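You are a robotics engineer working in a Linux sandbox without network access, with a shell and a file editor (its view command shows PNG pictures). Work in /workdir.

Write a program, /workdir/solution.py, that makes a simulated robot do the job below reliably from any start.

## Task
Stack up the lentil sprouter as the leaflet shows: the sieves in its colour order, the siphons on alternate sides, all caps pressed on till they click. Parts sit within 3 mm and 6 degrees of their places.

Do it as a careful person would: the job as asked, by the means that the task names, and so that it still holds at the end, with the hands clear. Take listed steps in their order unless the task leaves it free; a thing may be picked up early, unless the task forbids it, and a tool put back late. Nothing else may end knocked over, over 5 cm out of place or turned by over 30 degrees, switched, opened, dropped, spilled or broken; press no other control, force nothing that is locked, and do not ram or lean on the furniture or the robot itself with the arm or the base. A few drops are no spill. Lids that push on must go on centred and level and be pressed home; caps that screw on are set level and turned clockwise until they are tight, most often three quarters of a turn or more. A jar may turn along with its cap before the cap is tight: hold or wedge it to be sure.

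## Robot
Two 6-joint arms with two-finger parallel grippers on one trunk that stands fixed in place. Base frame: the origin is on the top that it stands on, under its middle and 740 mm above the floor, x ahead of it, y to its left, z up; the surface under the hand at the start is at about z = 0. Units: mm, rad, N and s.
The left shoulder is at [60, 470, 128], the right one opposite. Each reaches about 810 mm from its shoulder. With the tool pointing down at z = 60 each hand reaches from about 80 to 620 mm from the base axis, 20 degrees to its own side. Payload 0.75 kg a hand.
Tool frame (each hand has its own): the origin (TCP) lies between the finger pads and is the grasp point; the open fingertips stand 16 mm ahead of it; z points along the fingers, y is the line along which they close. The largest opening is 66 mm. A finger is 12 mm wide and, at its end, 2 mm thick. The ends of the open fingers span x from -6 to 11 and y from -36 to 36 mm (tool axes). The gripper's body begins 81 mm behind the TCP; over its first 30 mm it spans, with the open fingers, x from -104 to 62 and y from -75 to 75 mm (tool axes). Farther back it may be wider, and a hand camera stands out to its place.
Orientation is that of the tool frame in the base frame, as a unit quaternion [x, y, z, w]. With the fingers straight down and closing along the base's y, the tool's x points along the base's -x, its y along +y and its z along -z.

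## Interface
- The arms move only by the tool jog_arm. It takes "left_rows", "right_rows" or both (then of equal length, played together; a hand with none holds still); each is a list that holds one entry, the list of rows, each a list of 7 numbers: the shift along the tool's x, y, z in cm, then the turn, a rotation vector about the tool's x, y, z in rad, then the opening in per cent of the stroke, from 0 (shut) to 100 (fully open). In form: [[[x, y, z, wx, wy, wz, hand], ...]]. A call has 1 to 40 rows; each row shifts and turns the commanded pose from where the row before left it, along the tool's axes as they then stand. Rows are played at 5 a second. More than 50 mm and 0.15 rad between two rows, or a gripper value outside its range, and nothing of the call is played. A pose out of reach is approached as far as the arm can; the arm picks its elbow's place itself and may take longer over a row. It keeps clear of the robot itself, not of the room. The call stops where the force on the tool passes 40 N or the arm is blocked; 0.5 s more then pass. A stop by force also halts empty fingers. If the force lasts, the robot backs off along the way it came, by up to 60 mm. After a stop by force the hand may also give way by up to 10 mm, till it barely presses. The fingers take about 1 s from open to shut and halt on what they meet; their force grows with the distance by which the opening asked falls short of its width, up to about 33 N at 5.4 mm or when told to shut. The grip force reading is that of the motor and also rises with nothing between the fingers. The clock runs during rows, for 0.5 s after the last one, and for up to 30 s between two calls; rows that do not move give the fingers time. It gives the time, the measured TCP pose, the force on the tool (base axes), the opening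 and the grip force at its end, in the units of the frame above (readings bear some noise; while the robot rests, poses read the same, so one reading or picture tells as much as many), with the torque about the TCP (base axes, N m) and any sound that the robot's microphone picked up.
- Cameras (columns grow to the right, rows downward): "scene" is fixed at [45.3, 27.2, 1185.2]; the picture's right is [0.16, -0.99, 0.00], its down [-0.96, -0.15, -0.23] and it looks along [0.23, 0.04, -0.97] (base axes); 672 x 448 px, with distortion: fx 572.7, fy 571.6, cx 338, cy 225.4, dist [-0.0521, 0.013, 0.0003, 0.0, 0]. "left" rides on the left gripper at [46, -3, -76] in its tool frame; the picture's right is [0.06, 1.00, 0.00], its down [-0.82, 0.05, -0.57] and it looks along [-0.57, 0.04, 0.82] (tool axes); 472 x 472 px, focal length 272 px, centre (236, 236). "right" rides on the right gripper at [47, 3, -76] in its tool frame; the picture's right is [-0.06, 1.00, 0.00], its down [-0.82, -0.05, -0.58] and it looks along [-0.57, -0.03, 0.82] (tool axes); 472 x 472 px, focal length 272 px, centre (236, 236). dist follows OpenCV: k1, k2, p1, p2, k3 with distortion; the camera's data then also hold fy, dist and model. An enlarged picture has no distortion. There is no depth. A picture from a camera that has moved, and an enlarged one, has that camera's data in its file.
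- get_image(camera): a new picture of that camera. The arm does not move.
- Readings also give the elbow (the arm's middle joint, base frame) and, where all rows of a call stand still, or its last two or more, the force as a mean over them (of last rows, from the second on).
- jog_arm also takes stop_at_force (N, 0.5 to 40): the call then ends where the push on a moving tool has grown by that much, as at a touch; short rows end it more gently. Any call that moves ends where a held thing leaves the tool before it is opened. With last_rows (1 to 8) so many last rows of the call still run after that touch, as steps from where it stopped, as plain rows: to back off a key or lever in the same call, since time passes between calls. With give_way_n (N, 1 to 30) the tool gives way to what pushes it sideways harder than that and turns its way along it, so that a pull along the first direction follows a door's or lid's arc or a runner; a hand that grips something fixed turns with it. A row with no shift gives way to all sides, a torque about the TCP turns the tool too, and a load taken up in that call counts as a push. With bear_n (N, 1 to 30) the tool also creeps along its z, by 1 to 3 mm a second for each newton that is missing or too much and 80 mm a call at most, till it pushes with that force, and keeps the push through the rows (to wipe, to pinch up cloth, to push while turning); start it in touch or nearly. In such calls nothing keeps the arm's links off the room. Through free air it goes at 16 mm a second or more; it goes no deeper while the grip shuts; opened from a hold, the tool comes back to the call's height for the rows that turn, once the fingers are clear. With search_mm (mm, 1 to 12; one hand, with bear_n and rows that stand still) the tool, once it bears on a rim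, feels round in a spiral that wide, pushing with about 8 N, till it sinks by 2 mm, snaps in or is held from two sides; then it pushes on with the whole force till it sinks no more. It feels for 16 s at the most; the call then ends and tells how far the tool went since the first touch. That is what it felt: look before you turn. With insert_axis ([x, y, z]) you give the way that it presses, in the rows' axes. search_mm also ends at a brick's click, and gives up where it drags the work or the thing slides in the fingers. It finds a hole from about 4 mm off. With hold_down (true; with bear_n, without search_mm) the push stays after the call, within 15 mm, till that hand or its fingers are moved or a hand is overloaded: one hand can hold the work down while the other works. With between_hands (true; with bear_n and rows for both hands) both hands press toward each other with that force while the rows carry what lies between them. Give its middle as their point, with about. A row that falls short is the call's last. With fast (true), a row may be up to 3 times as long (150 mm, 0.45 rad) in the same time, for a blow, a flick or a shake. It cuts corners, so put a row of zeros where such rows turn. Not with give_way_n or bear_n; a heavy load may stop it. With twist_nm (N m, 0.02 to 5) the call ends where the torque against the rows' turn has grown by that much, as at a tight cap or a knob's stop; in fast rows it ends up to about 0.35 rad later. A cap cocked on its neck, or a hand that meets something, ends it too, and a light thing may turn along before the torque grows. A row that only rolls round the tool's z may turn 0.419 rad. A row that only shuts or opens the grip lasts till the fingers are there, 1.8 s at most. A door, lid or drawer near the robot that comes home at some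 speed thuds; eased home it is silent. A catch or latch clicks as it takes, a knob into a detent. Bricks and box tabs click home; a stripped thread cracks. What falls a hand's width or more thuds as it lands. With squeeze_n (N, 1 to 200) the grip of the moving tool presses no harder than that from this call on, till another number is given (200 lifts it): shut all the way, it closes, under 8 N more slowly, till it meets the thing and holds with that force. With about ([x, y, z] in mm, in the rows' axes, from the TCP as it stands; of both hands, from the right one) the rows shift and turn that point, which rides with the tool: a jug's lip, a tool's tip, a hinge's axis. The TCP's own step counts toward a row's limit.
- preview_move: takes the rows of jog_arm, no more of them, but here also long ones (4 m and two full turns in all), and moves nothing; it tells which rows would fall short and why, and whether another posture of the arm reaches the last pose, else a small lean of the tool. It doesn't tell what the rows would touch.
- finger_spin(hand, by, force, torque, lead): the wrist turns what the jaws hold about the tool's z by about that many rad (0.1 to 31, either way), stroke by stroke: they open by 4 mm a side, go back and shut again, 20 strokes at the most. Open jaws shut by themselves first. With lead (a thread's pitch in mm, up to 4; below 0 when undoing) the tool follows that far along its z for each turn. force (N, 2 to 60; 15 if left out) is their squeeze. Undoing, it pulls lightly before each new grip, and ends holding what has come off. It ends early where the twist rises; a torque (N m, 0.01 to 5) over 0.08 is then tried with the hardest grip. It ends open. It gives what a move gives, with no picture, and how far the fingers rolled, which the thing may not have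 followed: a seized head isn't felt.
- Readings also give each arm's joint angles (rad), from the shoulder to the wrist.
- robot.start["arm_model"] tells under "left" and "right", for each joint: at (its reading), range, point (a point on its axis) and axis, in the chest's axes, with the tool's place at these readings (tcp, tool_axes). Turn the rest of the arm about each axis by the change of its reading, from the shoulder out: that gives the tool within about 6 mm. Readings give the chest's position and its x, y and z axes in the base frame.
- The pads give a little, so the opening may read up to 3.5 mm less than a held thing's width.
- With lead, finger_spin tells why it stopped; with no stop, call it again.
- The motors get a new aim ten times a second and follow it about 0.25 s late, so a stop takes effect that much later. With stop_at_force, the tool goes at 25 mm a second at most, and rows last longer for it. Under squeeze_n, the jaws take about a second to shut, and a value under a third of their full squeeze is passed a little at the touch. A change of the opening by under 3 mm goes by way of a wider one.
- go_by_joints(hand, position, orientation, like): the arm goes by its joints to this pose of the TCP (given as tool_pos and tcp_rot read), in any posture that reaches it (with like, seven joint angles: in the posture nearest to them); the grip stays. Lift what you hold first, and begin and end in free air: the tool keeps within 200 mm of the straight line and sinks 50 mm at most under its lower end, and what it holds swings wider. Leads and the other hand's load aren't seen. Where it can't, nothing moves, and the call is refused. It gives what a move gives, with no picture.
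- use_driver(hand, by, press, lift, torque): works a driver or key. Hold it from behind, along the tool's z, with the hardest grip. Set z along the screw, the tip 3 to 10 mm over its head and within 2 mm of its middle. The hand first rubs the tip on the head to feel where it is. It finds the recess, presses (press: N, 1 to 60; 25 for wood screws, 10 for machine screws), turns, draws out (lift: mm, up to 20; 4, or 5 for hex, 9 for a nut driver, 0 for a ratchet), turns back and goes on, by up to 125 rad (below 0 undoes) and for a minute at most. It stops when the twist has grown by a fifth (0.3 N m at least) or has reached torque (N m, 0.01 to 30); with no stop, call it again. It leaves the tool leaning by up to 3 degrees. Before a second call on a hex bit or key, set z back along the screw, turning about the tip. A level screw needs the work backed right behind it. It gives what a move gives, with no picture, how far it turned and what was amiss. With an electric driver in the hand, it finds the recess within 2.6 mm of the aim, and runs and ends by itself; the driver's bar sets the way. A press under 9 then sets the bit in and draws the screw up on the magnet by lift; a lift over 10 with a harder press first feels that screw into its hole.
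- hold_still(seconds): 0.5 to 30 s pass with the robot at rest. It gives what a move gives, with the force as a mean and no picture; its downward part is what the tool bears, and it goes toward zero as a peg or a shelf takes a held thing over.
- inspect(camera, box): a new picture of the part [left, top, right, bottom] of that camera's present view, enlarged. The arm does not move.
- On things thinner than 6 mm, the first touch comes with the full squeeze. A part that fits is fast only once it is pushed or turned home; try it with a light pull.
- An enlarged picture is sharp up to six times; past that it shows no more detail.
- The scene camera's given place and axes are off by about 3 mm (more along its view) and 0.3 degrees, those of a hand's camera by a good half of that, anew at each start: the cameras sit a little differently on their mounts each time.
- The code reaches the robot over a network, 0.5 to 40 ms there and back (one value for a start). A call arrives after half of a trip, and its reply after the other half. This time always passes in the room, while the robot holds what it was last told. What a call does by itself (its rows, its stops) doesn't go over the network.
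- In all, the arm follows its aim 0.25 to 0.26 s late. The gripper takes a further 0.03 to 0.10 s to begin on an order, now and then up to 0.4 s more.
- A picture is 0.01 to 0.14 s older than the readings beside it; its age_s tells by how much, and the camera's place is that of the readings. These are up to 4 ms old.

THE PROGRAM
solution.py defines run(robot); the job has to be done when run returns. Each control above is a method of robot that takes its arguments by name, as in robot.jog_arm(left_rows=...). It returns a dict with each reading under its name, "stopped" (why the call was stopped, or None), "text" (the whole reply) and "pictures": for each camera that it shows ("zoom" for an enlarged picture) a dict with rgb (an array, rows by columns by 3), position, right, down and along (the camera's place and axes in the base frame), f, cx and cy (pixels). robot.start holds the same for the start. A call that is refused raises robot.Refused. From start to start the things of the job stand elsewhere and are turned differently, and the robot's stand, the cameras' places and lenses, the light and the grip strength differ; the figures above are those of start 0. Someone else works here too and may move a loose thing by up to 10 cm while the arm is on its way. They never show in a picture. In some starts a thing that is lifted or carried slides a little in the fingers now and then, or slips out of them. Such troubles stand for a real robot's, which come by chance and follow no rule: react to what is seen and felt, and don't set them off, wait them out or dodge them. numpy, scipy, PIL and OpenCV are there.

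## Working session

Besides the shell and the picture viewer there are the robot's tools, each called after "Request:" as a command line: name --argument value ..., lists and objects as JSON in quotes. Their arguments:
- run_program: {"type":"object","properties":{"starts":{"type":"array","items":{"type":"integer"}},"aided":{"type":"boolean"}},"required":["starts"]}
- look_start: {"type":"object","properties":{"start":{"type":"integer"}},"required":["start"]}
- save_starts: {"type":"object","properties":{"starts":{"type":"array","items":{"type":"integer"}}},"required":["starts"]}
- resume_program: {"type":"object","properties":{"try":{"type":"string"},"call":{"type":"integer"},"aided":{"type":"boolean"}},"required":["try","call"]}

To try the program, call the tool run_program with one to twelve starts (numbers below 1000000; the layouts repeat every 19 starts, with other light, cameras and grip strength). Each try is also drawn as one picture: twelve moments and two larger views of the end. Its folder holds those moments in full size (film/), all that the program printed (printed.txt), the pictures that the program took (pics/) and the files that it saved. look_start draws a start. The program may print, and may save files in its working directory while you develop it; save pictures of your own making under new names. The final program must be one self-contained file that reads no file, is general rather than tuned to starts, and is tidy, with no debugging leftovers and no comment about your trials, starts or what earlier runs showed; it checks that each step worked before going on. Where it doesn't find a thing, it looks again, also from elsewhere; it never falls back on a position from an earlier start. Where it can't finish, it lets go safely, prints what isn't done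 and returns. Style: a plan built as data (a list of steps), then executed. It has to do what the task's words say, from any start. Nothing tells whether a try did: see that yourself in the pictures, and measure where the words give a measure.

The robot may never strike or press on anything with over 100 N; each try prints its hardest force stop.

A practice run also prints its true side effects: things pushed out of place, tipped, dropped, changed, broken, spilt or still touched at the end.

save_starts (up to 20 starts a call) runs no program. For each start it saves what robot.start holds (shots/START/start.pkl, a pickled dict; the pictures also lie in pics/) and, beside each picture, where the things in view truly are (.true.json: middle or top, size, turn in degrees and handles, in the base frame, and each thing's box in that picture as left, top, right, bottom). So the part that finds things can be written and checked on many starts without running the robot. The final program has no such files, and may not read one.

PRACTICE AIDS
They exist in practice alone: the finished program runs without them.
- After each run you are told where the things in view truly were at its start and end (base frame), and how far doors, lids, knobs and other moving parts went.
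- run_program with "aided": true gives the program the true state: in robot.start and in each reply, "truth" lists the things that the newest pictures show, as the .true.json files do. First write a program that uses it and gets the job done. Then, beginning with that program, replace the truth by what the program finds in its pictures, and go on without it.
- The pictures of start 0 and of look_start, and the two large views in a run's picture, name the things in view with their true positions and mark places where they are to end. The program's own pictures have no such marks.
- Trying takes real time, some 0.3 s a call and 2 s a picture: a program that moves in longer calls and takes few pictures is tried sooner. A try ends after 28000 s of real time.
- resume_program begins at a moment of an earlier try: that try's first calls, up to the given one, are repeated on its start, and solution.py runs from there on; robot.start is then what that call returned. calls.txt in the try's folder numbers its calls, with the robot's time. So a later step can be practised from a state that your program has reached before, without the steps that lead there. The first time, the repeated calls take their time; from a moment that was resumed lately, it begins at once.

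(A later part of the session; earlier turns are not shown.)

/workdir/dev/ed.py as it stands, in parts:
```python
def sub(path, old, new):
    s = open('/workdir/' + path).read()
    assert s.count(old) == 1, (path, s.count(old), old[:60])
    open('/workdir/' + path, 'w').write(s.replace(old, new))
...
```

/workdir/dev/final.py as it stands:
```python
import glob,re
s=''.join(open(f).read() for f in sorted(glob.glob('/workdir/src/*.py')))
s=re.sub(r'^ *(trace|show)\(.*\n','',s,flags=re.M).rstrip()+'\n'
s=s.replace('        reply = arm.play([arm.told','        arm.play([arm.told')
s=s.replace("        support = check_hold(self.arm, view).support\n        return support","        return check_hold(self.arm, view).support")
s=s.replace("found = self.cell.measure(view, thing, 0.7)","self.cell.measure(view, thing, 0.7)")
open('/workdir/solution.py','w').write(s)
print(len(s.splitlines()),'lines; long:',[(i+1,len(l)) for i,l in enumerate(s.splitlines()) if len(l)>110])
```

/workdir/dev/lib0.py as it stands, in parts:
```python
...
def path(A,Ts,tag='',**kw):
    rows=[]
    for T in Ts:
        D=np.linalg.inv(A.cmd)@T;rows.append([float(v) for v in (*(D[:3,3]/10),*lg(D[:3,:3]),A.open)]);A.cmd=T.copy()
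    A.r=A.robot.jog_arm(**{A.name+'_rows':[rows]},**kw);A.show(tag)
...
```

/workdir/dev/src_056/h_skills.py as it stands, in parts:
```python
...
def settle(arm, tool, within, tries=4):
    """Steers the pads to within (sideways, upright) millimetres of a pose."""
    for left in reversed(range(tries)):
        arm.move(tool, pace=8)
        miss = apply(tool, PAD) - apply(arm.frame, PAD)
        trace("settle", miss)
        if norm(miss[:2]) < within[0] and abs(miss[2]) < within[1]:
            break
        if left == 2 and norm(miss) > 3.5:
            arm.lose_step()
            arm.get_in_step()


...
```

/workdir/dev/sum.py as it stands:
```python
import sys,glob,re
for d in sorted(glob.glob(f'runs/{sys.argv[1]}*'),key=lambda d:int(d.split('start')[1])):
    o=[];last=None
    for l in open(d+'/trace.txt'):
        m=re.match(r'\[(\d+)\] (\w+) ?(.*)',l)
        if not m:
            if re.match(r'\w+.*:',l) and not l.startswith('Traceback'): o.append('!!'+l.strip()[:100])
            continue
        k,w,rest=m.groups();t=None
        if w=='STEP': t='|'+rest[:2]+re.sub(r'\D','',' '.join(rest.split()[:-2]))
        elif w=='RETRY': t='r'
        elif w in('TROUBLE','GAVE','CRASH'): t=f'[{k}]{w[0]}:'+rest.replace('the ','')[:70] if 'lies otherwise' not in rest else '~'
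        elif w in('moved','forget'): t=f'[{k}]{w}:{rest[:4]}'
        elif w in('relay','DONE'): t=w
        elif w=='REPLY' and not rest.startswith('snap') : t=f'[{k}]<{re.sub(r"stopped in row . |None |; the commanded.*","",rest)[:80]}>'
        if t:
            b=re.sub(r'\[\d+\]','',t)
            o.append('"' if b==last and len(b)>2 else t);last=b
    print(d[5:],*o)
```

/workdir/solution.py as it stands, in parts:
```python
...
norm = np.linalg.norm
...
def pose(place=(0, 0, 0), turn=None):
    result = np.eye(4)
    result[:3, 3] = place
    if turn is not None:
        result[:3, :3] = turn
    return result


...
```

Request:
run_program --starts '[170,167,168,166,128,152,341,171]' --aided true

```text
start 170: the program ran to its end; ended at 1183 s after 590 calls; force stops 0; side effects: none; picture: runs/062_start170/film.png
truly, at the start (base frame, mm): drip pan middle [393.0, -1.0, 20.0], turned -90.0 degrees; sprouting tray middle [133.0, -72.0, 20.0], turned 145.0 degrees; green seed sieve middle [243.0, 392.0, 9.0], turned -4.0 degrees; sprouting tray middle [255.0, -294.0, 20.0], turned 155.0 degrees; orange seed sieve middle [279.0, 98.0, 9.0], turned -140.0 degrees; sprouting tray middle [398.0, -203.0, 20.0], turned -91.0 degrees; blue seed sieve middle [442.0, 484.0, 9.0], turned -92.0 degrees; sprouting tray middle [348.0, -458.0, 20.0], turned -159.0 degrees; yellow seed sieve middle [475.0, 138.0, 9.0], turned -86.0 degrees; sprouting tray middle [512.0, -231.0, 20.0], turned -100.0 degrees; purple seed sieve middle [335.0, 263.0, 9.0], turned -83.0 degrees; sprouter lid middle [632.0, -380.0, 15.0], turned 116.0 degrees; watering funnel middle [281.0, -72.0, 21.0], turned -96.0 degrees; siphon cap middle [109.0, 284.0,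 9.0], turned -83.0 degrees; siphon cap middle [143.0, 49.0, 9.0], turned -3.0 degrees; siphon cap middle [179.0, 200.0, 9.0], turned -66.0 degrees
truly, at the end (base frame, mm): drip pan middle [393.0, -1.0, 20.0], turned -90.0 degrees; sprouting tray middle [393.0, 0.0, 53.0], turned -90.0 degrees; green seed sieve middle [393.0, 18.0, 49.0], turned 90.0 degrees; sprouting tray middle [394.0, 0.0, 152.0], turned 90.0 degrees; orange seed sieve middle [394.0, -18.0, 82.0], turned -91.0 degrees; sprouting tray middle [394.0, 0.0, 119.0], turned -90.0 degrees; blue seed sieve middle [394.0, 17.0, 115.0], turned 90.0 degrees; sprouting tray middle [394.0, 0.0, 86.0], turned 90.0 degrees; yellow seed sieve middle [393.0, -18.0, 148.0], turned -90.0 degrees; sprouting tray middle [395.0, 0.0, 185.0], turned -90.0 degrees; purple seed sieve middle [396.0, 18.0, 181.0], turned 90.0 degrees; sprouter lid middle [394.0, 0.0, 213.0], turned -90.0 degrees; watering funnel middle [395.0, 35.0, 229.0], turned -54.0 degrees; siphon cap middle [395.0, 42.0, 149.0], turned -53.0 degrees; siphon cap middle [394.0, -42.0, 116.0], turned 84.0 degrees; siphon cap middle [395.0, -42.0, 182.0], turned 60.0 degrees

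start 167: the program ran to its end; ended at 1171 s after 579 calls; force stops 0; side effects: none; picture: runs/062_start167/film.png
truly, at the start (base frame, mm): 
truly, at the end (base frame, mm): drip pan middle [393.0, 70.0, 20.0], turned -90.0 degrees; sprouting tray middle [393.0, 70.0, 185.0], turned -91.0 degrees; green seed sieve middle [393.0, 88.0, 49.0], turned -90.0 degrees; sprouting tray middle [393.0, 70.0, 152.0], turned 90.0 degrees; orange seed sieve middle [394.0, 52.0, 82.0], turned -90.0 degrees; sprouting tray middle [394.0, 70.0, 53.0], turned -90.0 degrees; blue seed sieve middle [393.0, 87.0, 115.0], turned 89.0 degrees; sprouting tray middle [394.0, 70.0, 86.0], turned 90.0 degrees; yellow seed sieve middle [393.0, 53.0, 148.0], turned -90.0 degrees; sprouting tray middle [393.0, 70.0, 119.0], turned -90.0 degrees; purple seed sieve middle [393.0, 87.0, 181.0], turned 90.0 degrees; sprouter lid middle [393.0, 71.0, 213.0], turned -91.0 degrees; watering funnel middle [394.0, 107.0, 229.0], turned 29.0 degrees; siphon cap middle [394.0, 28.0, 50.0], turned 33.0 degrees; siphon cap middle [393.0, 28.0, 182.0], turned -36.0 degrees; siphon cap middle [393.0, 28.0, 116.0], turned -132.0 degrees

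start 168: the program ran to its end; ended at 1072 s after 528 calls; force stops 0; side effects: none; picture: runs/062_start168/film.png
truly, at the start (base frame, mm): 
truly, at the end (base frame, mm): drip pan middle [393.0, -1.0, 20.0], turned -90.0 degrees; sprouting tray middle [393.0, 0.0, 86.0], turned 90.0 degrees; green seed sieve middle [393.0, 17.0, 49.0], turned -90.0 degrees; sprouting tray middle [393.0, -1.0, 185.0], turned -90.0 degrees; orange seed sieve middle [393.0, -19.0, 82.0], turned -90.0 degrees; sprouting tray middle [393.0, -1.0, 53.0], turned -90.0 degrees; blue seed sieve middle [394.0, 16.0, 115.0], turned 90.0 degrees; sprouting tray middle [393.0, -1.0, 152.0], turned 90.0 degrees; yellow seed sieve middle [393.0, -18.0, 148.0], turned -89.0 degrees; sprouting tray middle [393.0, -1.0, 119.0], turned -90.0 degrees; purple seed sieve middle [393.0, 16.0, 181.0], turned 90.0 degrees; sprouter lid middle [393.0, -1.0, 213.0], turned -90.0 degrees; watering funnel middle [393.0, 34.0, 229.0], turned -164.0 degrees; vent cap middle [393.0, -41.0, 218.0], turned 141.0 degrees

start 166: the program ran to its end; ended at 1189 s after 594 calls; force stops 0; side effects: none; picture: runs/062_start166/film.png
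truly, at the start (base frame, mm): 
truly, at the end (base frame, mm): drip pan middle [393.0, 0.0, 20.0], turned -90.0 degrees; sprouting tray middle [394.0, 0.0, 86.0], turned 90.0 degrees; green seed sieve middle [393.0, 18.0, 49.0], turned -91.0 degrees; sprouting tray middle [394.0, 0.0, 185.0], turned -91.0 degrees; orange seed sieve middle [394.0, -17.0, 82.0], turned -91.0 degrees; sprouting tray middle [393.0, 0.0, 53.0], turned -90.0 degrees; blue seed sieve middle [393.0, 18.0, 115.0], turned -90.0 degrees; sprouting tray middle [393.0, 0.0, 152.0], turned 90.0 degrees; yellow seed sieve middle [393.0, -17.0, 148.0], turned -90.0 degrees; sprouting tray middle [394.0, 0.0, 119.0], turned -90.0 degrees; purple seed sieve middle [394.0, 18.0, 181.0], turned 89.0 degrees; sprouter lid middle [394.0, 0.0, 213.0], turned -91.0 degrees; watering funnel middle [394.0, 36.0, 229.0], turned -129.0 degrees; siphon cap middle [394.0, 42.0, 83.0], turned -70.0 degrees; siphon cap middle [394.0, 42.0, 149.0], turned 42.0 degrees; vent cap middle [393.0, -40.0, 218.0], turned 167.0 degrees

start 128: the program ran to its end; ended at 1141 s after 568 calls; force stops 0; side effects: none; picture: runs/062_start128/film.png
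truly, at the start (base frame, mm): 
truly, at the end (base frame, mm): drip pan middle [393.0, 0.0, 20.0], turned -90.0 degrees; sprouting tray middle [394.0, 0.0, 86.0], turned 90.0 degrees; green seed sieve middle [393.0, 19.0, 49.0], turned -90.0 degrees; sprouting tray middle [394.0, 1.0, 185.0], turned -91.0 degrees; orange seed sieve middle [394.0, -17.0, 82.0], turned -90.0 degrees; sprouting tray middle [394.0, 0.0, 53.0], turned -90.0 degrees; blue seed sieve middle [394.0, 19.0, 115.0], turned -89.0 degrees; sprouting tray middle [394.0, 1.0, 152.0], turned 90.0 degrees; yellow seed sieve middle [395.0, -17.0, 148.0], turned -91.0 degrees; sprouting tray middle [394.0, 1.0, 119.0], turned -90.0 degrees; purple seed sieve middle [395.0, 18.0, 181.0], turned 90.0 degrees; sprouter lid middle [394.0, 0.0, 213.0], turned -91.0 degrees; watering funnel middle [394.0, 36.0, 229.0], turned -129.0 degrees; siphon cap middle [394.0, -42.0, 50.0], turned -173.0 degrees; siphon cap middle [394.0, -41.0, 116.0], turned 152.0 degrees; siphon cap middle [394.0, -41.0, 182.0], turned -132.0 degrees

start 152: the program ran to its end; ended at 1126 s after 555 calls; force stops 0; side effects: none; picture: runs/062_start152/film.png
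truly, at the start (base frame, mm): 
truly, at the end (base frame, mm): drip pan middle [393.0, 70.0, 20.0], turned -90.0 degrees; sprouting tray middle [394.0, 70.0, 119.0], turned -90.0 degrees; green seed sieve middle [394.0, 87.0, 49.0], turned -91.0 degrees; sprouting tray middle [393.0, 69.0, 185.0], turned -90.0 degrees; orange seed sieve middle [394.0, 53.0, 82.0], turned -90.0 degrees; sprouting tray middle [394.0, 70.0, 152.0], turned 90.0 degrees; blue seed sieve middle [394.0, 88.0, 115.0], turned 90.0 degrees; sprouting tray middle [394.0, 70.0, 86.0], turned 90.0 degrees; yellow seed sieve middle [394.0, 52.0, 148.0], turned -90.0 degrees; sprouting tray middle [394.0, 70.0, 53.0], turned -90.0 degrees; purple seed sieve middle [393.0, 87.0, 181.0], turned 91.0 degrees; sprouter lid middle [393.0, 70.0, 213.0], turned -90.0 degrees; watering funnel middle [393.0, 105.0, 229.0], turned 123.0 degrees; siphon cap middle [394.0, 28.0, 116.0], turned -153.0 degrees; siphon cap middle [394.0, 27.0, 182.0], turned -24.0 degrees; siphon cap middle [394.0, 28.0, 50.0], turned 92.0 degrees

start 341: the program ran to its end; ended at 1128 s after 551 calls; force stops 0; side effects: none; picture: runs/062_start341/film.png
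truly, at the start (base frame, mm): drip pan middle [393.0, -1.0, 20.0], turned -90.0 degrees; sprouting tray middle [133.0, -72.0, 20.0], turned 145.0 degrees; green seed sieve middle [243.0, 392.0, 9.0], turned -4.0 degrees; sprouting tray middle [255.0, -294.0, 20.0], turned 155.0 degrees; orange seed sieve middle [279.0, 98.0, 9.0], turned -140.0 degrees; sprouting tray middle [398.0, -203.0, 20.0], turned -91.0 degrees; blue seed sieve middle [442.0, 484.0, 9.0], turned -92.0 degrees; sprouting tray middle [348.0, -458.0, 20.0], turned -159.0 degrees; yellow seed sieve middle [475.0, 138.0, 9.0], turned -86.0 degrees; sprouting tray middle [512.0, -231.0, 20.0], turned -100.0 degrees; purple seed sieve middle [335.0, 263.0, 9.0], turned -83.0 degrees; sprouter lid middle [631.0, -380.0, 15.0], turned 116.0 degrees; watering funnel middle [281.0, -72.0, 21.0], turned -96.0 degrees; siphon cap middle [109.0, 284.0, 9.0], turned -83.0 degrees; siphon cap middle [143.0, 49.0, 9.0], turned -3.0 degrees; siphon cap middle [179.0, 200.0, 9.0], turned -66.0 degrees
truly, at the end (base frame, mm): drip pan middle [393.0, -1.0, 20.0], turned -90.0 degrees; sprouting tray middle [393.0, -1.0, 53.0], turned -90.0 degrees; green seed sieve middle [393.0, 16.0, 49.0], turned 90.0 degrees; sprouting tray middle [394.0, 0.0, 152.0], turned 89.0 degrees; orange seed sieve middle [393.0, -18.0, 82.0], turned -91.0 degrees; sprouting tray middle [394.0, 0.0, 119.0], turned -90.0 degrees; blue seed sieve middle [393.0, 18.0, 115.0], turned 90.0 degrees; sprouting tray middle [393.0, -1.0, 86.0], turned 90.0 degrees; yellow seed sieve middle [394.0, -18.0, 148.0], turned -90.0 degrees; sprouting tray middle [394.0, 0.0, 185.0], turned -90.0 degrees; purple seed sieve middle [395.0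, 18.0, 181.0], turned 90.0 degrees; sprouter lid middle [394.0, 0.0, 213.0], turned -90.0 degrees; watering funnel middle [394.0, 36.0, 229.0], turned -55.0 degrees; siphon cap middle [394.0, 42.0, 149.0], turned -54.0 degrees; vent cap middle [394.0, -40.0, 218.0], turned 102.0 degrees

start 171: the program ran to its end; ended at 1147 s after 561 calls; force stops 0; side effects: none; picture: runs/062_start171/film.png
truly, at the start (base frame, mm): 
truly, at the end (base frame, mm): drip pan middle [393.0, 70.0, 20.0], turned -90.0 degrees; sprouting tray middle [393.0, 70.0, 152.0], turned 90.0 degrees; green seed sieve middle [393.0, 87.0, 49.0], turned -90.0 degrees; sprouting tray middle [393.0, 70.0, 53.0], turned -90.0 degrees; orange seed sieve middle [394.0, 52.0, 82.0], turned -90.0 degrees; sprouting tray middle [393.0, 71.0, 185.0], turned -90.0 degrees; blue seed sieve middle [393.0, 88.0, 115.0], turned 91.0 degrees; sprouting tray middle [393.0, 70.0, 86.0], turned 90.0 degrees; yellow seed sieve middle [393.0, 54.0, 148.0], turned -90.0 degrees; sprouting tray middle [393.0, 71.0, 119.0], turned -90.0 degrees; purple seed sieve middle [393.0, 88.0, 181.0], turned 90.0 degrees; sprouter lid middle [393.0, 71.0, 213.0], turned -90.0 degrees; watering funnel middle [393.0, 108.0, 229.0], turned 121.0 degrees; siphon cap middle [393.0, 29.0, 116.0], turned -175.0 degrees; siphon cap middle [394.0, 29.0, 182.0], turned -23.0 degrees; siphon cap middle [393.0, 28.0, 50.0], turned 92.0 degrees
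```

```bash
cd /workdir && python3 dev/sum.py 062; python3 dev/sv5.py 062; python3 dev/rel.py 062 | cut -c10- | awk '{$NF="";print}' ; grep -c RETRY runs/062*/trace.txt
```

```text
062_start128 |tr1 |gr ~ |si1 |tr2 [115]forget:tray [115]T:tray is not where it was seen |or [165]moved:oran r |si2 |tr3 |bl |si3 |tr4 |ye |si4 relay [352]moved:siph |tr5 |pu |si5 |li |fu |ve relay DONE
062_start152 |tr1 |gr |si1 |tr2 |or ~ |si2 |tr3 |bl ~ |si3 |tr4 [289]moved:tray |ye ~ |si4 [348]moved:siph |tr5 ~ relay |pu ~ |si5 |li |fu |ve DONE
062_start166 |tr1 |gr ~ |si1 |tr2 |or |si2 |tr3 |bl [241]moved:tray |si3 |tr4 |ye ~ [332]moved:yell |si4 relay |tr5 [402]moved:tray |pu [423]forget:purp [423]T:purple sieve slipped out of fingers |si5 |li |fu |ve relay DONE
062_start167 |tr1 r |gr ~ [89]moved:gree r [92]moved:gree |si1 |tr2 |or [168]forget:oran [168]T:orange sieve is not where it was seen |si2 |tr3 |bl ~ |si3 |tr4 |ye ~ |si4 |tr5 [413]moved:tray |pu |si5 |li [491]moved:lid  |fu |ve DONE
062_start168 |tr1 |gr |si1 |tr2 |or ~ |si2 |tr3 |bl |si3 |tr4 [284]moved:tray |ye |si4 [347]moved:siph |tr5 |pu ~ |si5 |li |fu |ve DONE
062_start170 |tr1 |gr ~ |si1 |tr2 |or [165]moved:oran |si2 [185]moved:siph |tr3 |bl ~ r |si3 |tr4 |ye ~ |si4 relay [358]moved:siph |tr5 |pu ~ |si5 |li [493]moved:lid  |fu |ve relay DONE
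062_start171 |tr1 relay |gr [95]moved:gree |si1 [117]moved:tray |tr2 |or ~ |si2 |tr3 |bl ~ |si3 |tr4 |ye ~ [350]moved:yell |si4 |tr5 |pu ~ |si5 |li [476]moved:tray |fu |ve DONE
062_start341 |tr1 |gr ~ |si1 |tr2 |or |si2 |tr3 [197]moved:tray |bl ~ |si3 |tr4 |ye ~ [307]moved:tray |si4 relay |tr5 |pu ~ |si5 |li [457]moved:tray |fu |ve relay DONE
touch [-0.58 -0.25  2.75] [0.73 0.39 1.3 ] 4
release [0.25 0.  ] [0.43 0.  ] 4
end unsettled [-0.33 -0.25] [0.72 0.39] 4
end settled [0.33 0.13] [0.62 0.9 ] 6
later [-0.04 -0.  ] [0.51 0.63] 10
final [0.01 0.03] [0.52 0.63] 40
pan [0.58 0.35] [0.74 0.68] 40
by level [-0.25  0.15] [ 0.13 -0.02] [-0.12 -0.1 ] [0.04 0.22] [ 0.26 -0.1 ]
worst [1.4  1.4  1.6  1.72 2.04 2.09 2.44 3.31]
128 gre l lean -5 roll 4.5 take -0.47 z nan est 0.04 dtool [ 0.5 -0.7 0. ] dsieve [nan nan nan] Fz -2.4 1.3 gap 
128 ora l lean -14 roll 4.9 take -0.46 z nan est 0.98 dtool [0.4 0. 1.7] dsieve [nan nan nan] Fz 1.4 -2.2 gap 
128 blu l lean -14 roll 5.1 take -0.01 z nan est 2.43 dtool [-0.1 -0.2 0.9] dsieve [nan nan nan] Fz -4.0 -3.1 gap 
128 yel l lean -23 roll 4.0 take -0.76 z nan est 3.27 dtool [ 0.5 0.6 -0.2] dsieve [nan nan nan] Fz -1.9 -3.4 gap 
128 pur l lean -19 roll 3.0 take -0.34 z nan est 3.52 dtool [0.3 0.2 0.5] dsieve [nan nan nan] Fz 3.3 0.7 gap 
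152 gre l lean -2 roll -2.3 take -0.51 z nan est 3.13 dtool [0.1 0. 0.2] dsieve [nan nan nan] Fz -0.4 -0.8 gap 
152 ora l lean -9 roll -2.7 take -1.01 z nan est 3.28 dtool [-0.2 0.3 -1.1] dsieve [nan nan nan] Fz 5.1 2.4 gap 
152 blu l lean 0 roll -2.1 take -1.38 z nan est 2.92 dtool [ 0.6 -0.2 3.8] dsieve [nan nan nan] Fz -3.9 2.7 gap 
152 yel l lean -18 roll -2.1 take 0.67 z nan est 2.75 dtool [-0.5 -0.5 -0.1] dsieve [nan nan nan] Fz 1.5 2.9 gap 
152 pur l lean 15 roll 3.0 take 0.47 z nan est 3.62 dtool [0.2 0.3 0.7] dsieve [nan nan nan] Fz -4.3 -3.3 gap 
166 gre l lean -6 roll 4.6 take 0.03 z nan est 2.29 dtool [ 0.6 -0.1 1.3] dsieve [nan nan nan] Fz -1.9 -2.4 gap 
166 ora l lean -15 roll 4.6 take -0.13 z nan est 1.21 dtool [ 0.1 -0.9 4.7] dsieve [nan nan nan] Fz -2.5 -4.9 gap 
166 blu l lean -14 roll 4.8 take 0.38 z nan est 2.14 dtool [0.1 0.2 1.2] dsieve [nan nan nan] Fz 0.3 1.6 gap 
166 yel l lean -21 roll 4.5 take -0.44 z nan est 2. dtool [ 0.4 0.4 -0.4] dsieve [nan nan nan] Fz 4.1 3.4 gap 
166 pur l lean 18 roll -0.6 take 0.62 z nan est 3.11 dtool [0. 0.4 1. ] dsieve [nan nan nan] Fz 5.2 0.7 gap 
167 gre l lean 2 roll -2.3 take -0.89 z nan est 1.94 dtool [-0.1 -0.1 0.5] dsieve [nan nan nan] Fz -4.1 -4.3 gap 
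167 ora l lean -6 roll -2.8 take -1.26 z nan est 2.25 dtool [-0.1 0.1 -0.5] dsieve [nan nan nan] Fz 4.5 3.4 gap 
167 blu l lean 10 roll 2.1 take 0.85 z nan est 2.04 dtool [ 0.1 -0.1 0. ] dsieve [nan nan nan] Fz -4.6 0.1 gap 
167 yel l lean -15 roll -2.9 take -1.24 z nan est 3.33 dtool [-0.3 -0.1 -0.2] dsieve [nan nan nan] Fz 5.8 3.0 gap 
167 pur l lean 13 roll 1.9 take 0.27 z nan est 3.43 dtool [-0.3 -0.2 -0.9] dsieve [nan nan nan] Fz 4.0 3.7 gap 
168 gre l lean -9 roll -4.5 take 0.39 z nan est 1.12 dtool [-0.1 -0.3 0. ] dsieve [nan nan nan] Fz 0.8 -0.6 gap 
168 ora l lean 21 roll 2.9 take -0.02 z nan est 0.7 dtool [ 0. -0.1 1.5] dsieve [nan nan nan] Fz -2.7 -4.3 gap 
168 blu l lean 12 roll 5.1 take -0.07 z nan est 1.5 dtool [ 0.1 -0.3 0.1] dsieve [nan nan nan] Fz -4.0 -1.2 gap 
168 yel l lean -27 roll -4.4 take 1.11 z nan est 0.81 dtool [-0.2 0.2 1.9] dsieve [nan nan nan] Fz 1.3 2.5 gap 
168 pur l lean 29 roll 3.1 take 1.28 z nan est 3.32 dtool [-0.2 -0.2 0.4] dsieve [nan nan nan] Fz 0.0 -1.5 gap 
170 gre l lean 12 roll -2.6 take -0.11 z 1 est 2.05 dtool [0.3 0.1 1. ] dsieve [ 0. 0. -1.] Fz -4.4 -4.9 gap 
170 ora l lean -18 roll 4.2 take -0.49 z 3 est 1.02 dtool [-0.3 -0.2 0.5] dsieve [ 0. 0. -3.] Fz -0.1 -0.2 gap 
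170 blu l lean 19 roll -3.7 take -1.14 z 2 est 0.99 dtool [-0.2 0. 0.4] dsieve [ 0. 0. -2.] Fz -0.1 1.4 gap 
170 yel l lean -22 roll 4.0 take -0.61 z 4 est 4.11 dtool [-0.5 0.4 -0.6] dsieve [ 0. 0. -4.] Fz 3.2 2.0 gap 
170 pur l lean 20 roll -2.6 take 0.58 z 2 est 3.58 dtool [ 0.3 0.5 -0.6] dsieve [ 0. 0. -2.] Fz -1.4 -0.1 gap 
171 gre l lean -1 roll -2.3 take -0.96 z nan est 0.35 dtool [ 0.1 0.3 -0.2] dsieve [nan nan nan] Fz 1.7 1.3 gap 
171 ora l lean -8 roll -2.9 take -0.67 z nan est 1.37 dtool [0.4 0.1 0. ] dsieve [nan nan nan] Fz -2.8 -1.2 gap 
171 blu l lean 0 roll -2.3 take 1.47 z nan est 3.82 dtool [-0.6 0.4 0.5] dsieve [nan nan nan] Fz 2.0 2.4 gap 
171 yel l lean -18 roll -2.2 take -1.56 z nan est 1.36 dtool [ 1. -0.4 -0.4] dsieve [nan nan nan] Fz 0.6 3.4 gap 
171 pur l lean 18 roll 1.1 take 0.41 z nan est 2.87 dtool [ 0.3 -0.3 1.7] dsieve [nan nan nan] Fz -5.9 -3.7 gap 
341 gre l lean 13 roll -2.9 take -1.25 z 4 est 3.65 dtool [-0.2 0.2 -1.1] dsieve [ 1. 0. -4.] Fz 0.1 2.8 gap 
341 ora l lean -16 roll 4.6 take -0.41 z 2 est 1.29 dtool [-1.1 -0.5 -0.2] dsieve [ 0. 0. -2.] Fz 3.7 -1.0 gap 
341 blu l lean 19 roll -3.6 take 0.08 z 2 est 2. dtool [ 0.2 0.4 -0.3] dsieve [ 0. 0. -2.] Fz 2.5 0.0 gap 
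341 yel l lean -22 roll 3.8 take 0.13 z 3 est 2.98 dtool [ 0.4 -0.3 0.5] dsieve [ 0. 0. -3.] Fz -4.3 -4.2 gap 
341 pur l lean 20 roll -2.8 take -0.77 z 1 est 1.09 dtool [ 0. -0.1 0.9] dsieve [ 0. 0. -1.] Fz 4.5 2.2 gap 
runs/062_start128/trace.txt:1
runs/062_start152/trace.txt:0
runs/062_start166/trace.txt:0
runs/062_start167/trace.txt:2
runs/062_start168/trace.txt:0
runs/062_start170/trace.txt:1
runs/062_start171/trace.txt:0
runs/062_start341/trace.txt:0
```

```bash
cd /workdir && for s in 170 128 167; do echo == $s; grep -B11 RETRY runs/062_start$s/trace.txt | cut -c1-130; done; grep -A50 "STEP purple" runs/062_start170/trace.txt | grep -v "^.*own H" | cut -c1-130 | head -40
```

```text
== 170
[238] settle [-0.04 -0.98 -2.27]
[240] own H blue  1.00/0.46
[241] touch H blue  0.87/0.66
[241] misfit [-0.39 -3.74 23.18 -0.36 -0.02  0.33] 23.4 err [0.7  0.94 0.67] tilt 0
[242] settle [-0.54 -0.43  1.6 ]
[242] misfit [0.52 0.47 9.4  0.14 0.04 0.24] 9.5 err [-0.39  0.06  0.89] tilt 1
[243] misfit [ 0.86  0.    5.8  -0.13 -0.16  0.51] 6.0 err [-0.08  0.64  0.29] tilt 0
[245] own H blue  0.98/0.46
[246] touch H blue  0.94/0.61
[246] misfit [-0.14 -0.84  5.94 -0.09 -0.06  0.24] 6.0 err [-0.07  0.8   0.43] tilt 0
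[246] misfit [-0.14 -0.84  5.94 -0.09 -0.06  0.24] 6.0 err [-0.07  0.8   0.43] tilt 0
[246] RETRY [0.  0.5 0. ]
== 128
[157] own H orang 0.95/0.56
[158] look H tray 0.66/0.72 orang 0.88/0.91
[158] misfit [ 1.49  2.52 53.3   0.4   0.54 -0.12] 53.9 
[161] look H tray 0.56/0.41 orang 0.58/0.90
[161] misfit [-0.57  3.18 43.92 -0.1   0.01  0.1 ] 44.0 
[162] settle [-0.16 -0.34 -2.69]
[164] own H orang 0.96/0.56
[165] moved orange sieve 0.5504102404254975
[165] touch H orang 0.71/0.90
[165] misfit [ 0.1   2.64 30.24 -3.04 -1.29 -0.51] 33.0 
[165] misfit [ 0.1   2.64 30.24 -3.04 -1.29 -0.51] 33.0 
[165] RETRY [0. 0. 0.]
== 167
[40] base H drip  0.94/0.90
[42] look H drip  0.95/0.67 tray 0.71/0.85
[42] misfit [ 0.45 -1.97 25.65  0.39  0.53  0.46] 26.4 
[45] look H drip  0.91/0.59 tray 0.68/0.95
[45] misfit [-0.26 -0.36 12.19 -0.97  0.16 -0.07] 13.3 
[46] settle [-0.25  0.33  1.64]
[46] misfit [ 0.1  -0.65  8.15 -0.3   0.3  -0.24] 8.7 
[47] misfit [ 1.58  1.16  5.15  0.49 -0.44 -0.19] 6.0 
[49] touch H tray 0.76/0.95
[49] misfit [ 1.19  1.    3.75  0.6  -0.59 -0.17] 4.8 
[49] misfit [ 1.19  1.    3.75  0.6  -0.59 -0.17] 4.8 
[49] RETRY [-0.5 -0.5  0. ]
--
[84] own H green 0.97/0.49
[85] touch H green 0.97/0.55
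[85] misfit [ 1.24 -3.02 24.03  0.34 -0.4  -0.06] 24.5 
[86] settle [ 0.14  0.94 -0.99]
[86] misfit [-0.11 -0.88 11.99  0.18 -0.09 -0.31] 12.2 
[87] misfit [-0.4  -0.09  1.75 -0.16  0.03 -0.09] 1.9 
[88] own H green 0.98/0.32
[89] moved green sieve 0.6824271249008922
[89] touch H green 0.78/0.76
[89] misfit [-1.58  0.82  4.03  0.67  1.98  0.21] 5.7 
[89] misfit [-1.58  0.82  4.03  0.67  1.98  0.21] 5.7 
[89] RETRY [0.5 0.  0. ]
[413] STEP purple sieve 810.3 142
[413] route purple sieve [336.38 266.36   0.01] 2.5884783588333655 ('left', (2, np.float64(0.4188790204786391)))
[416] take H purpl 1.00/0.81
[416] TROUBLE the purple sieve lies otherwise than it seemed to
[416] route purple sieve [336.35 266.3    0.03] 2.6091624214812397 ('left', (0, np.float64(-0.4188790204786391)))
[418] take H purpl 1.00/0.89
[420] take H purpl 1.00/0.65
[421] settle [-0.18 -0.57  0.58]
[422] gap 10.7
[423] lookouts [(-15, np.float64(1.2)), (60, np.float64(1.2))]
[424] gauge tray 0.96/0.99 [ -0.17  -0.68 164.91]
[424] gauge drip pan 0.89/0.67 [ -0.22  -0.7  164.92]
[426] base H tray 0.92/0.98
[429] look H tray 0.94/0.72 purpl 0.94/0.87
[429] misfit [ 1.34 -2.7  55.47 -0.27  0.16  0.6 ] 55.7 err [-0.43 -0.04 -0.04] tilt 0
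[432] look H tray 0.79/0.61 purpl 0.93/0.89
[432] misfit [ 0.32 -2.63 43.27 -0.19  0.21  0.31] 43.5 err [-0.42  0.01  0.76] tilt 0
[433] settle [-0.34  0.26  0.36]
[436] touch H purpl 0.97/0.69
[436] misfit [-0.01 -2.85 22.66  0.16  0.29 -0.03] 22.9 err [-0.74 -0.26  0.13] tilt 0
[437] settle [-0.66 -0.87  0.6 ]
[437] misfit [ 0.59  0.91 10.4   0.13  0.26  0.03] 10.6 err [-0.15  0.5   0.87] tilt 0
[438] misfit [1.16 0.31 3.49 0.06 0.07 0.34] 3.6 err [-0.6   0.91 -0.04] tilt 0
[440] touch H purpl 0.98/0.49
[440] misfit [ 1.18 -0.02  3.58 -0.11 -0.03  0.22] 3.7 err [-0.6  -0.38  0.05] tilt 0
[440] misfit [ 1.18 -0.02  3.58 -0.11 -0.03  0.22] 3.7 err [-0.6  -0.38  0.05] tilt 0
[440] lean [-0. -0.  0.] [ 1.18 -0.01  0.  ]
[440] misfit [ 1.18 -0.02  3.58 -0.11 -0.03  0.22] 3.7 err [-0.6  -0.38  0.05] tilt 0
[441] settle [ 0.34 -0.49  1.37]
[442] settle [ 0.59 -0.51 -1.15]
[443] settle [-0.17  0.89 -4.13]
[444] settle [-1.65 -0.22  1.43]
[447] end H purpl 1.00/0.59
[447] misfit [ 0.56 -0.22  0.66 -0.69 -0.08  0.29] 1.2 err [-1.17 -0.49  1.14] tilt 0
[448] STEP siphon cap 5 873.2 146
[448] route siphon cap [461.02 313.74  -0.06] 4.702634789539423 ('left', (0, np.float64(0.5585053606381855)))
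[451] take H sipho 1.00/1.00
[453] take H sipho 0.97/1.00
[454] settle [-0.14  0.48 -0.24]
[455] gap 13.8
```

```bash
cd /workdir && python3 - <<'E'
import sys;sys.path.insert(0,'dev')
from ed import sub
f='src/h_skills.py'
sub(f,'''    """Steers the pads to within (sideways, upright) millimetres of a pose."""''','''    """Steers the pads to within (sideways, upright) millimetres of a pose, as far as friction allows."""''')
sub(f,"""        if norm(miss[:2]) < within[0] and abs""","""        if norm(miss[:2]) < max(within[0], 0.3 + 0.2 * (tries - left)) and abs""")
E
python3 dev/final.py && python3 -c "import solution" && grep -n -i "trace\|show(\|truth\|open(\|imwrite" solution.py; cp -r src dev/src_063; cp solution.py dev/solution_063.py; diff dev/solution_056.py solution.py
```

```text
2206 lines; long: []
1677c1677
<     """Steers the pads to within (sideways, upright) millimetres of a pose."""
---
>     """Steers the pads to within (sideways, upright) millimetres of a pose, as far as friction allows."""
1681c1681
<         if norm(miss[:2]) < within[0] and abs(miss[2]) < within[1]:
---
>         if norm(miss[:2]) < max(within[0], 0.3 + 0.2 * (tries - left)) and abs(miss[2]) < within[1]:
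2032c2032
<             if not self.is_within(self.step.drop + 2):
---
>             if not self.is_within(min(self.step.drop + 2, 0.6 * FOOT)):
2037c2037
<         return self.is_within(0.65 * FOOT)
---
>         return self.is_within(max(self.step.drop + 2, 0.65 * FOOT))
2063a2064
>         It is kept just off the floor, where the opening fingertips could drag it aside.
2066,2067c2067,2069
<         if norm(self.misfit()[0] - self.aside) > 0.55:
<             settle(self.arm, self.over(self.step.drop), (0.5, 3), tries=4 if self.step.lead_in else 2)
---
>         beside, above = self.misfit()
>         if norm(beside - self.aside) > 0.55 or above < self.step.drop - 2.2:
>             settle(self.arm, self.over(self.step.drop), (0.5, 2.2), tries=4 if self.step.lead_in else 2)
2126c2128
<                  lead_in=3, drop=2),
---
>                  lead_in=3, drop=3.5),
```

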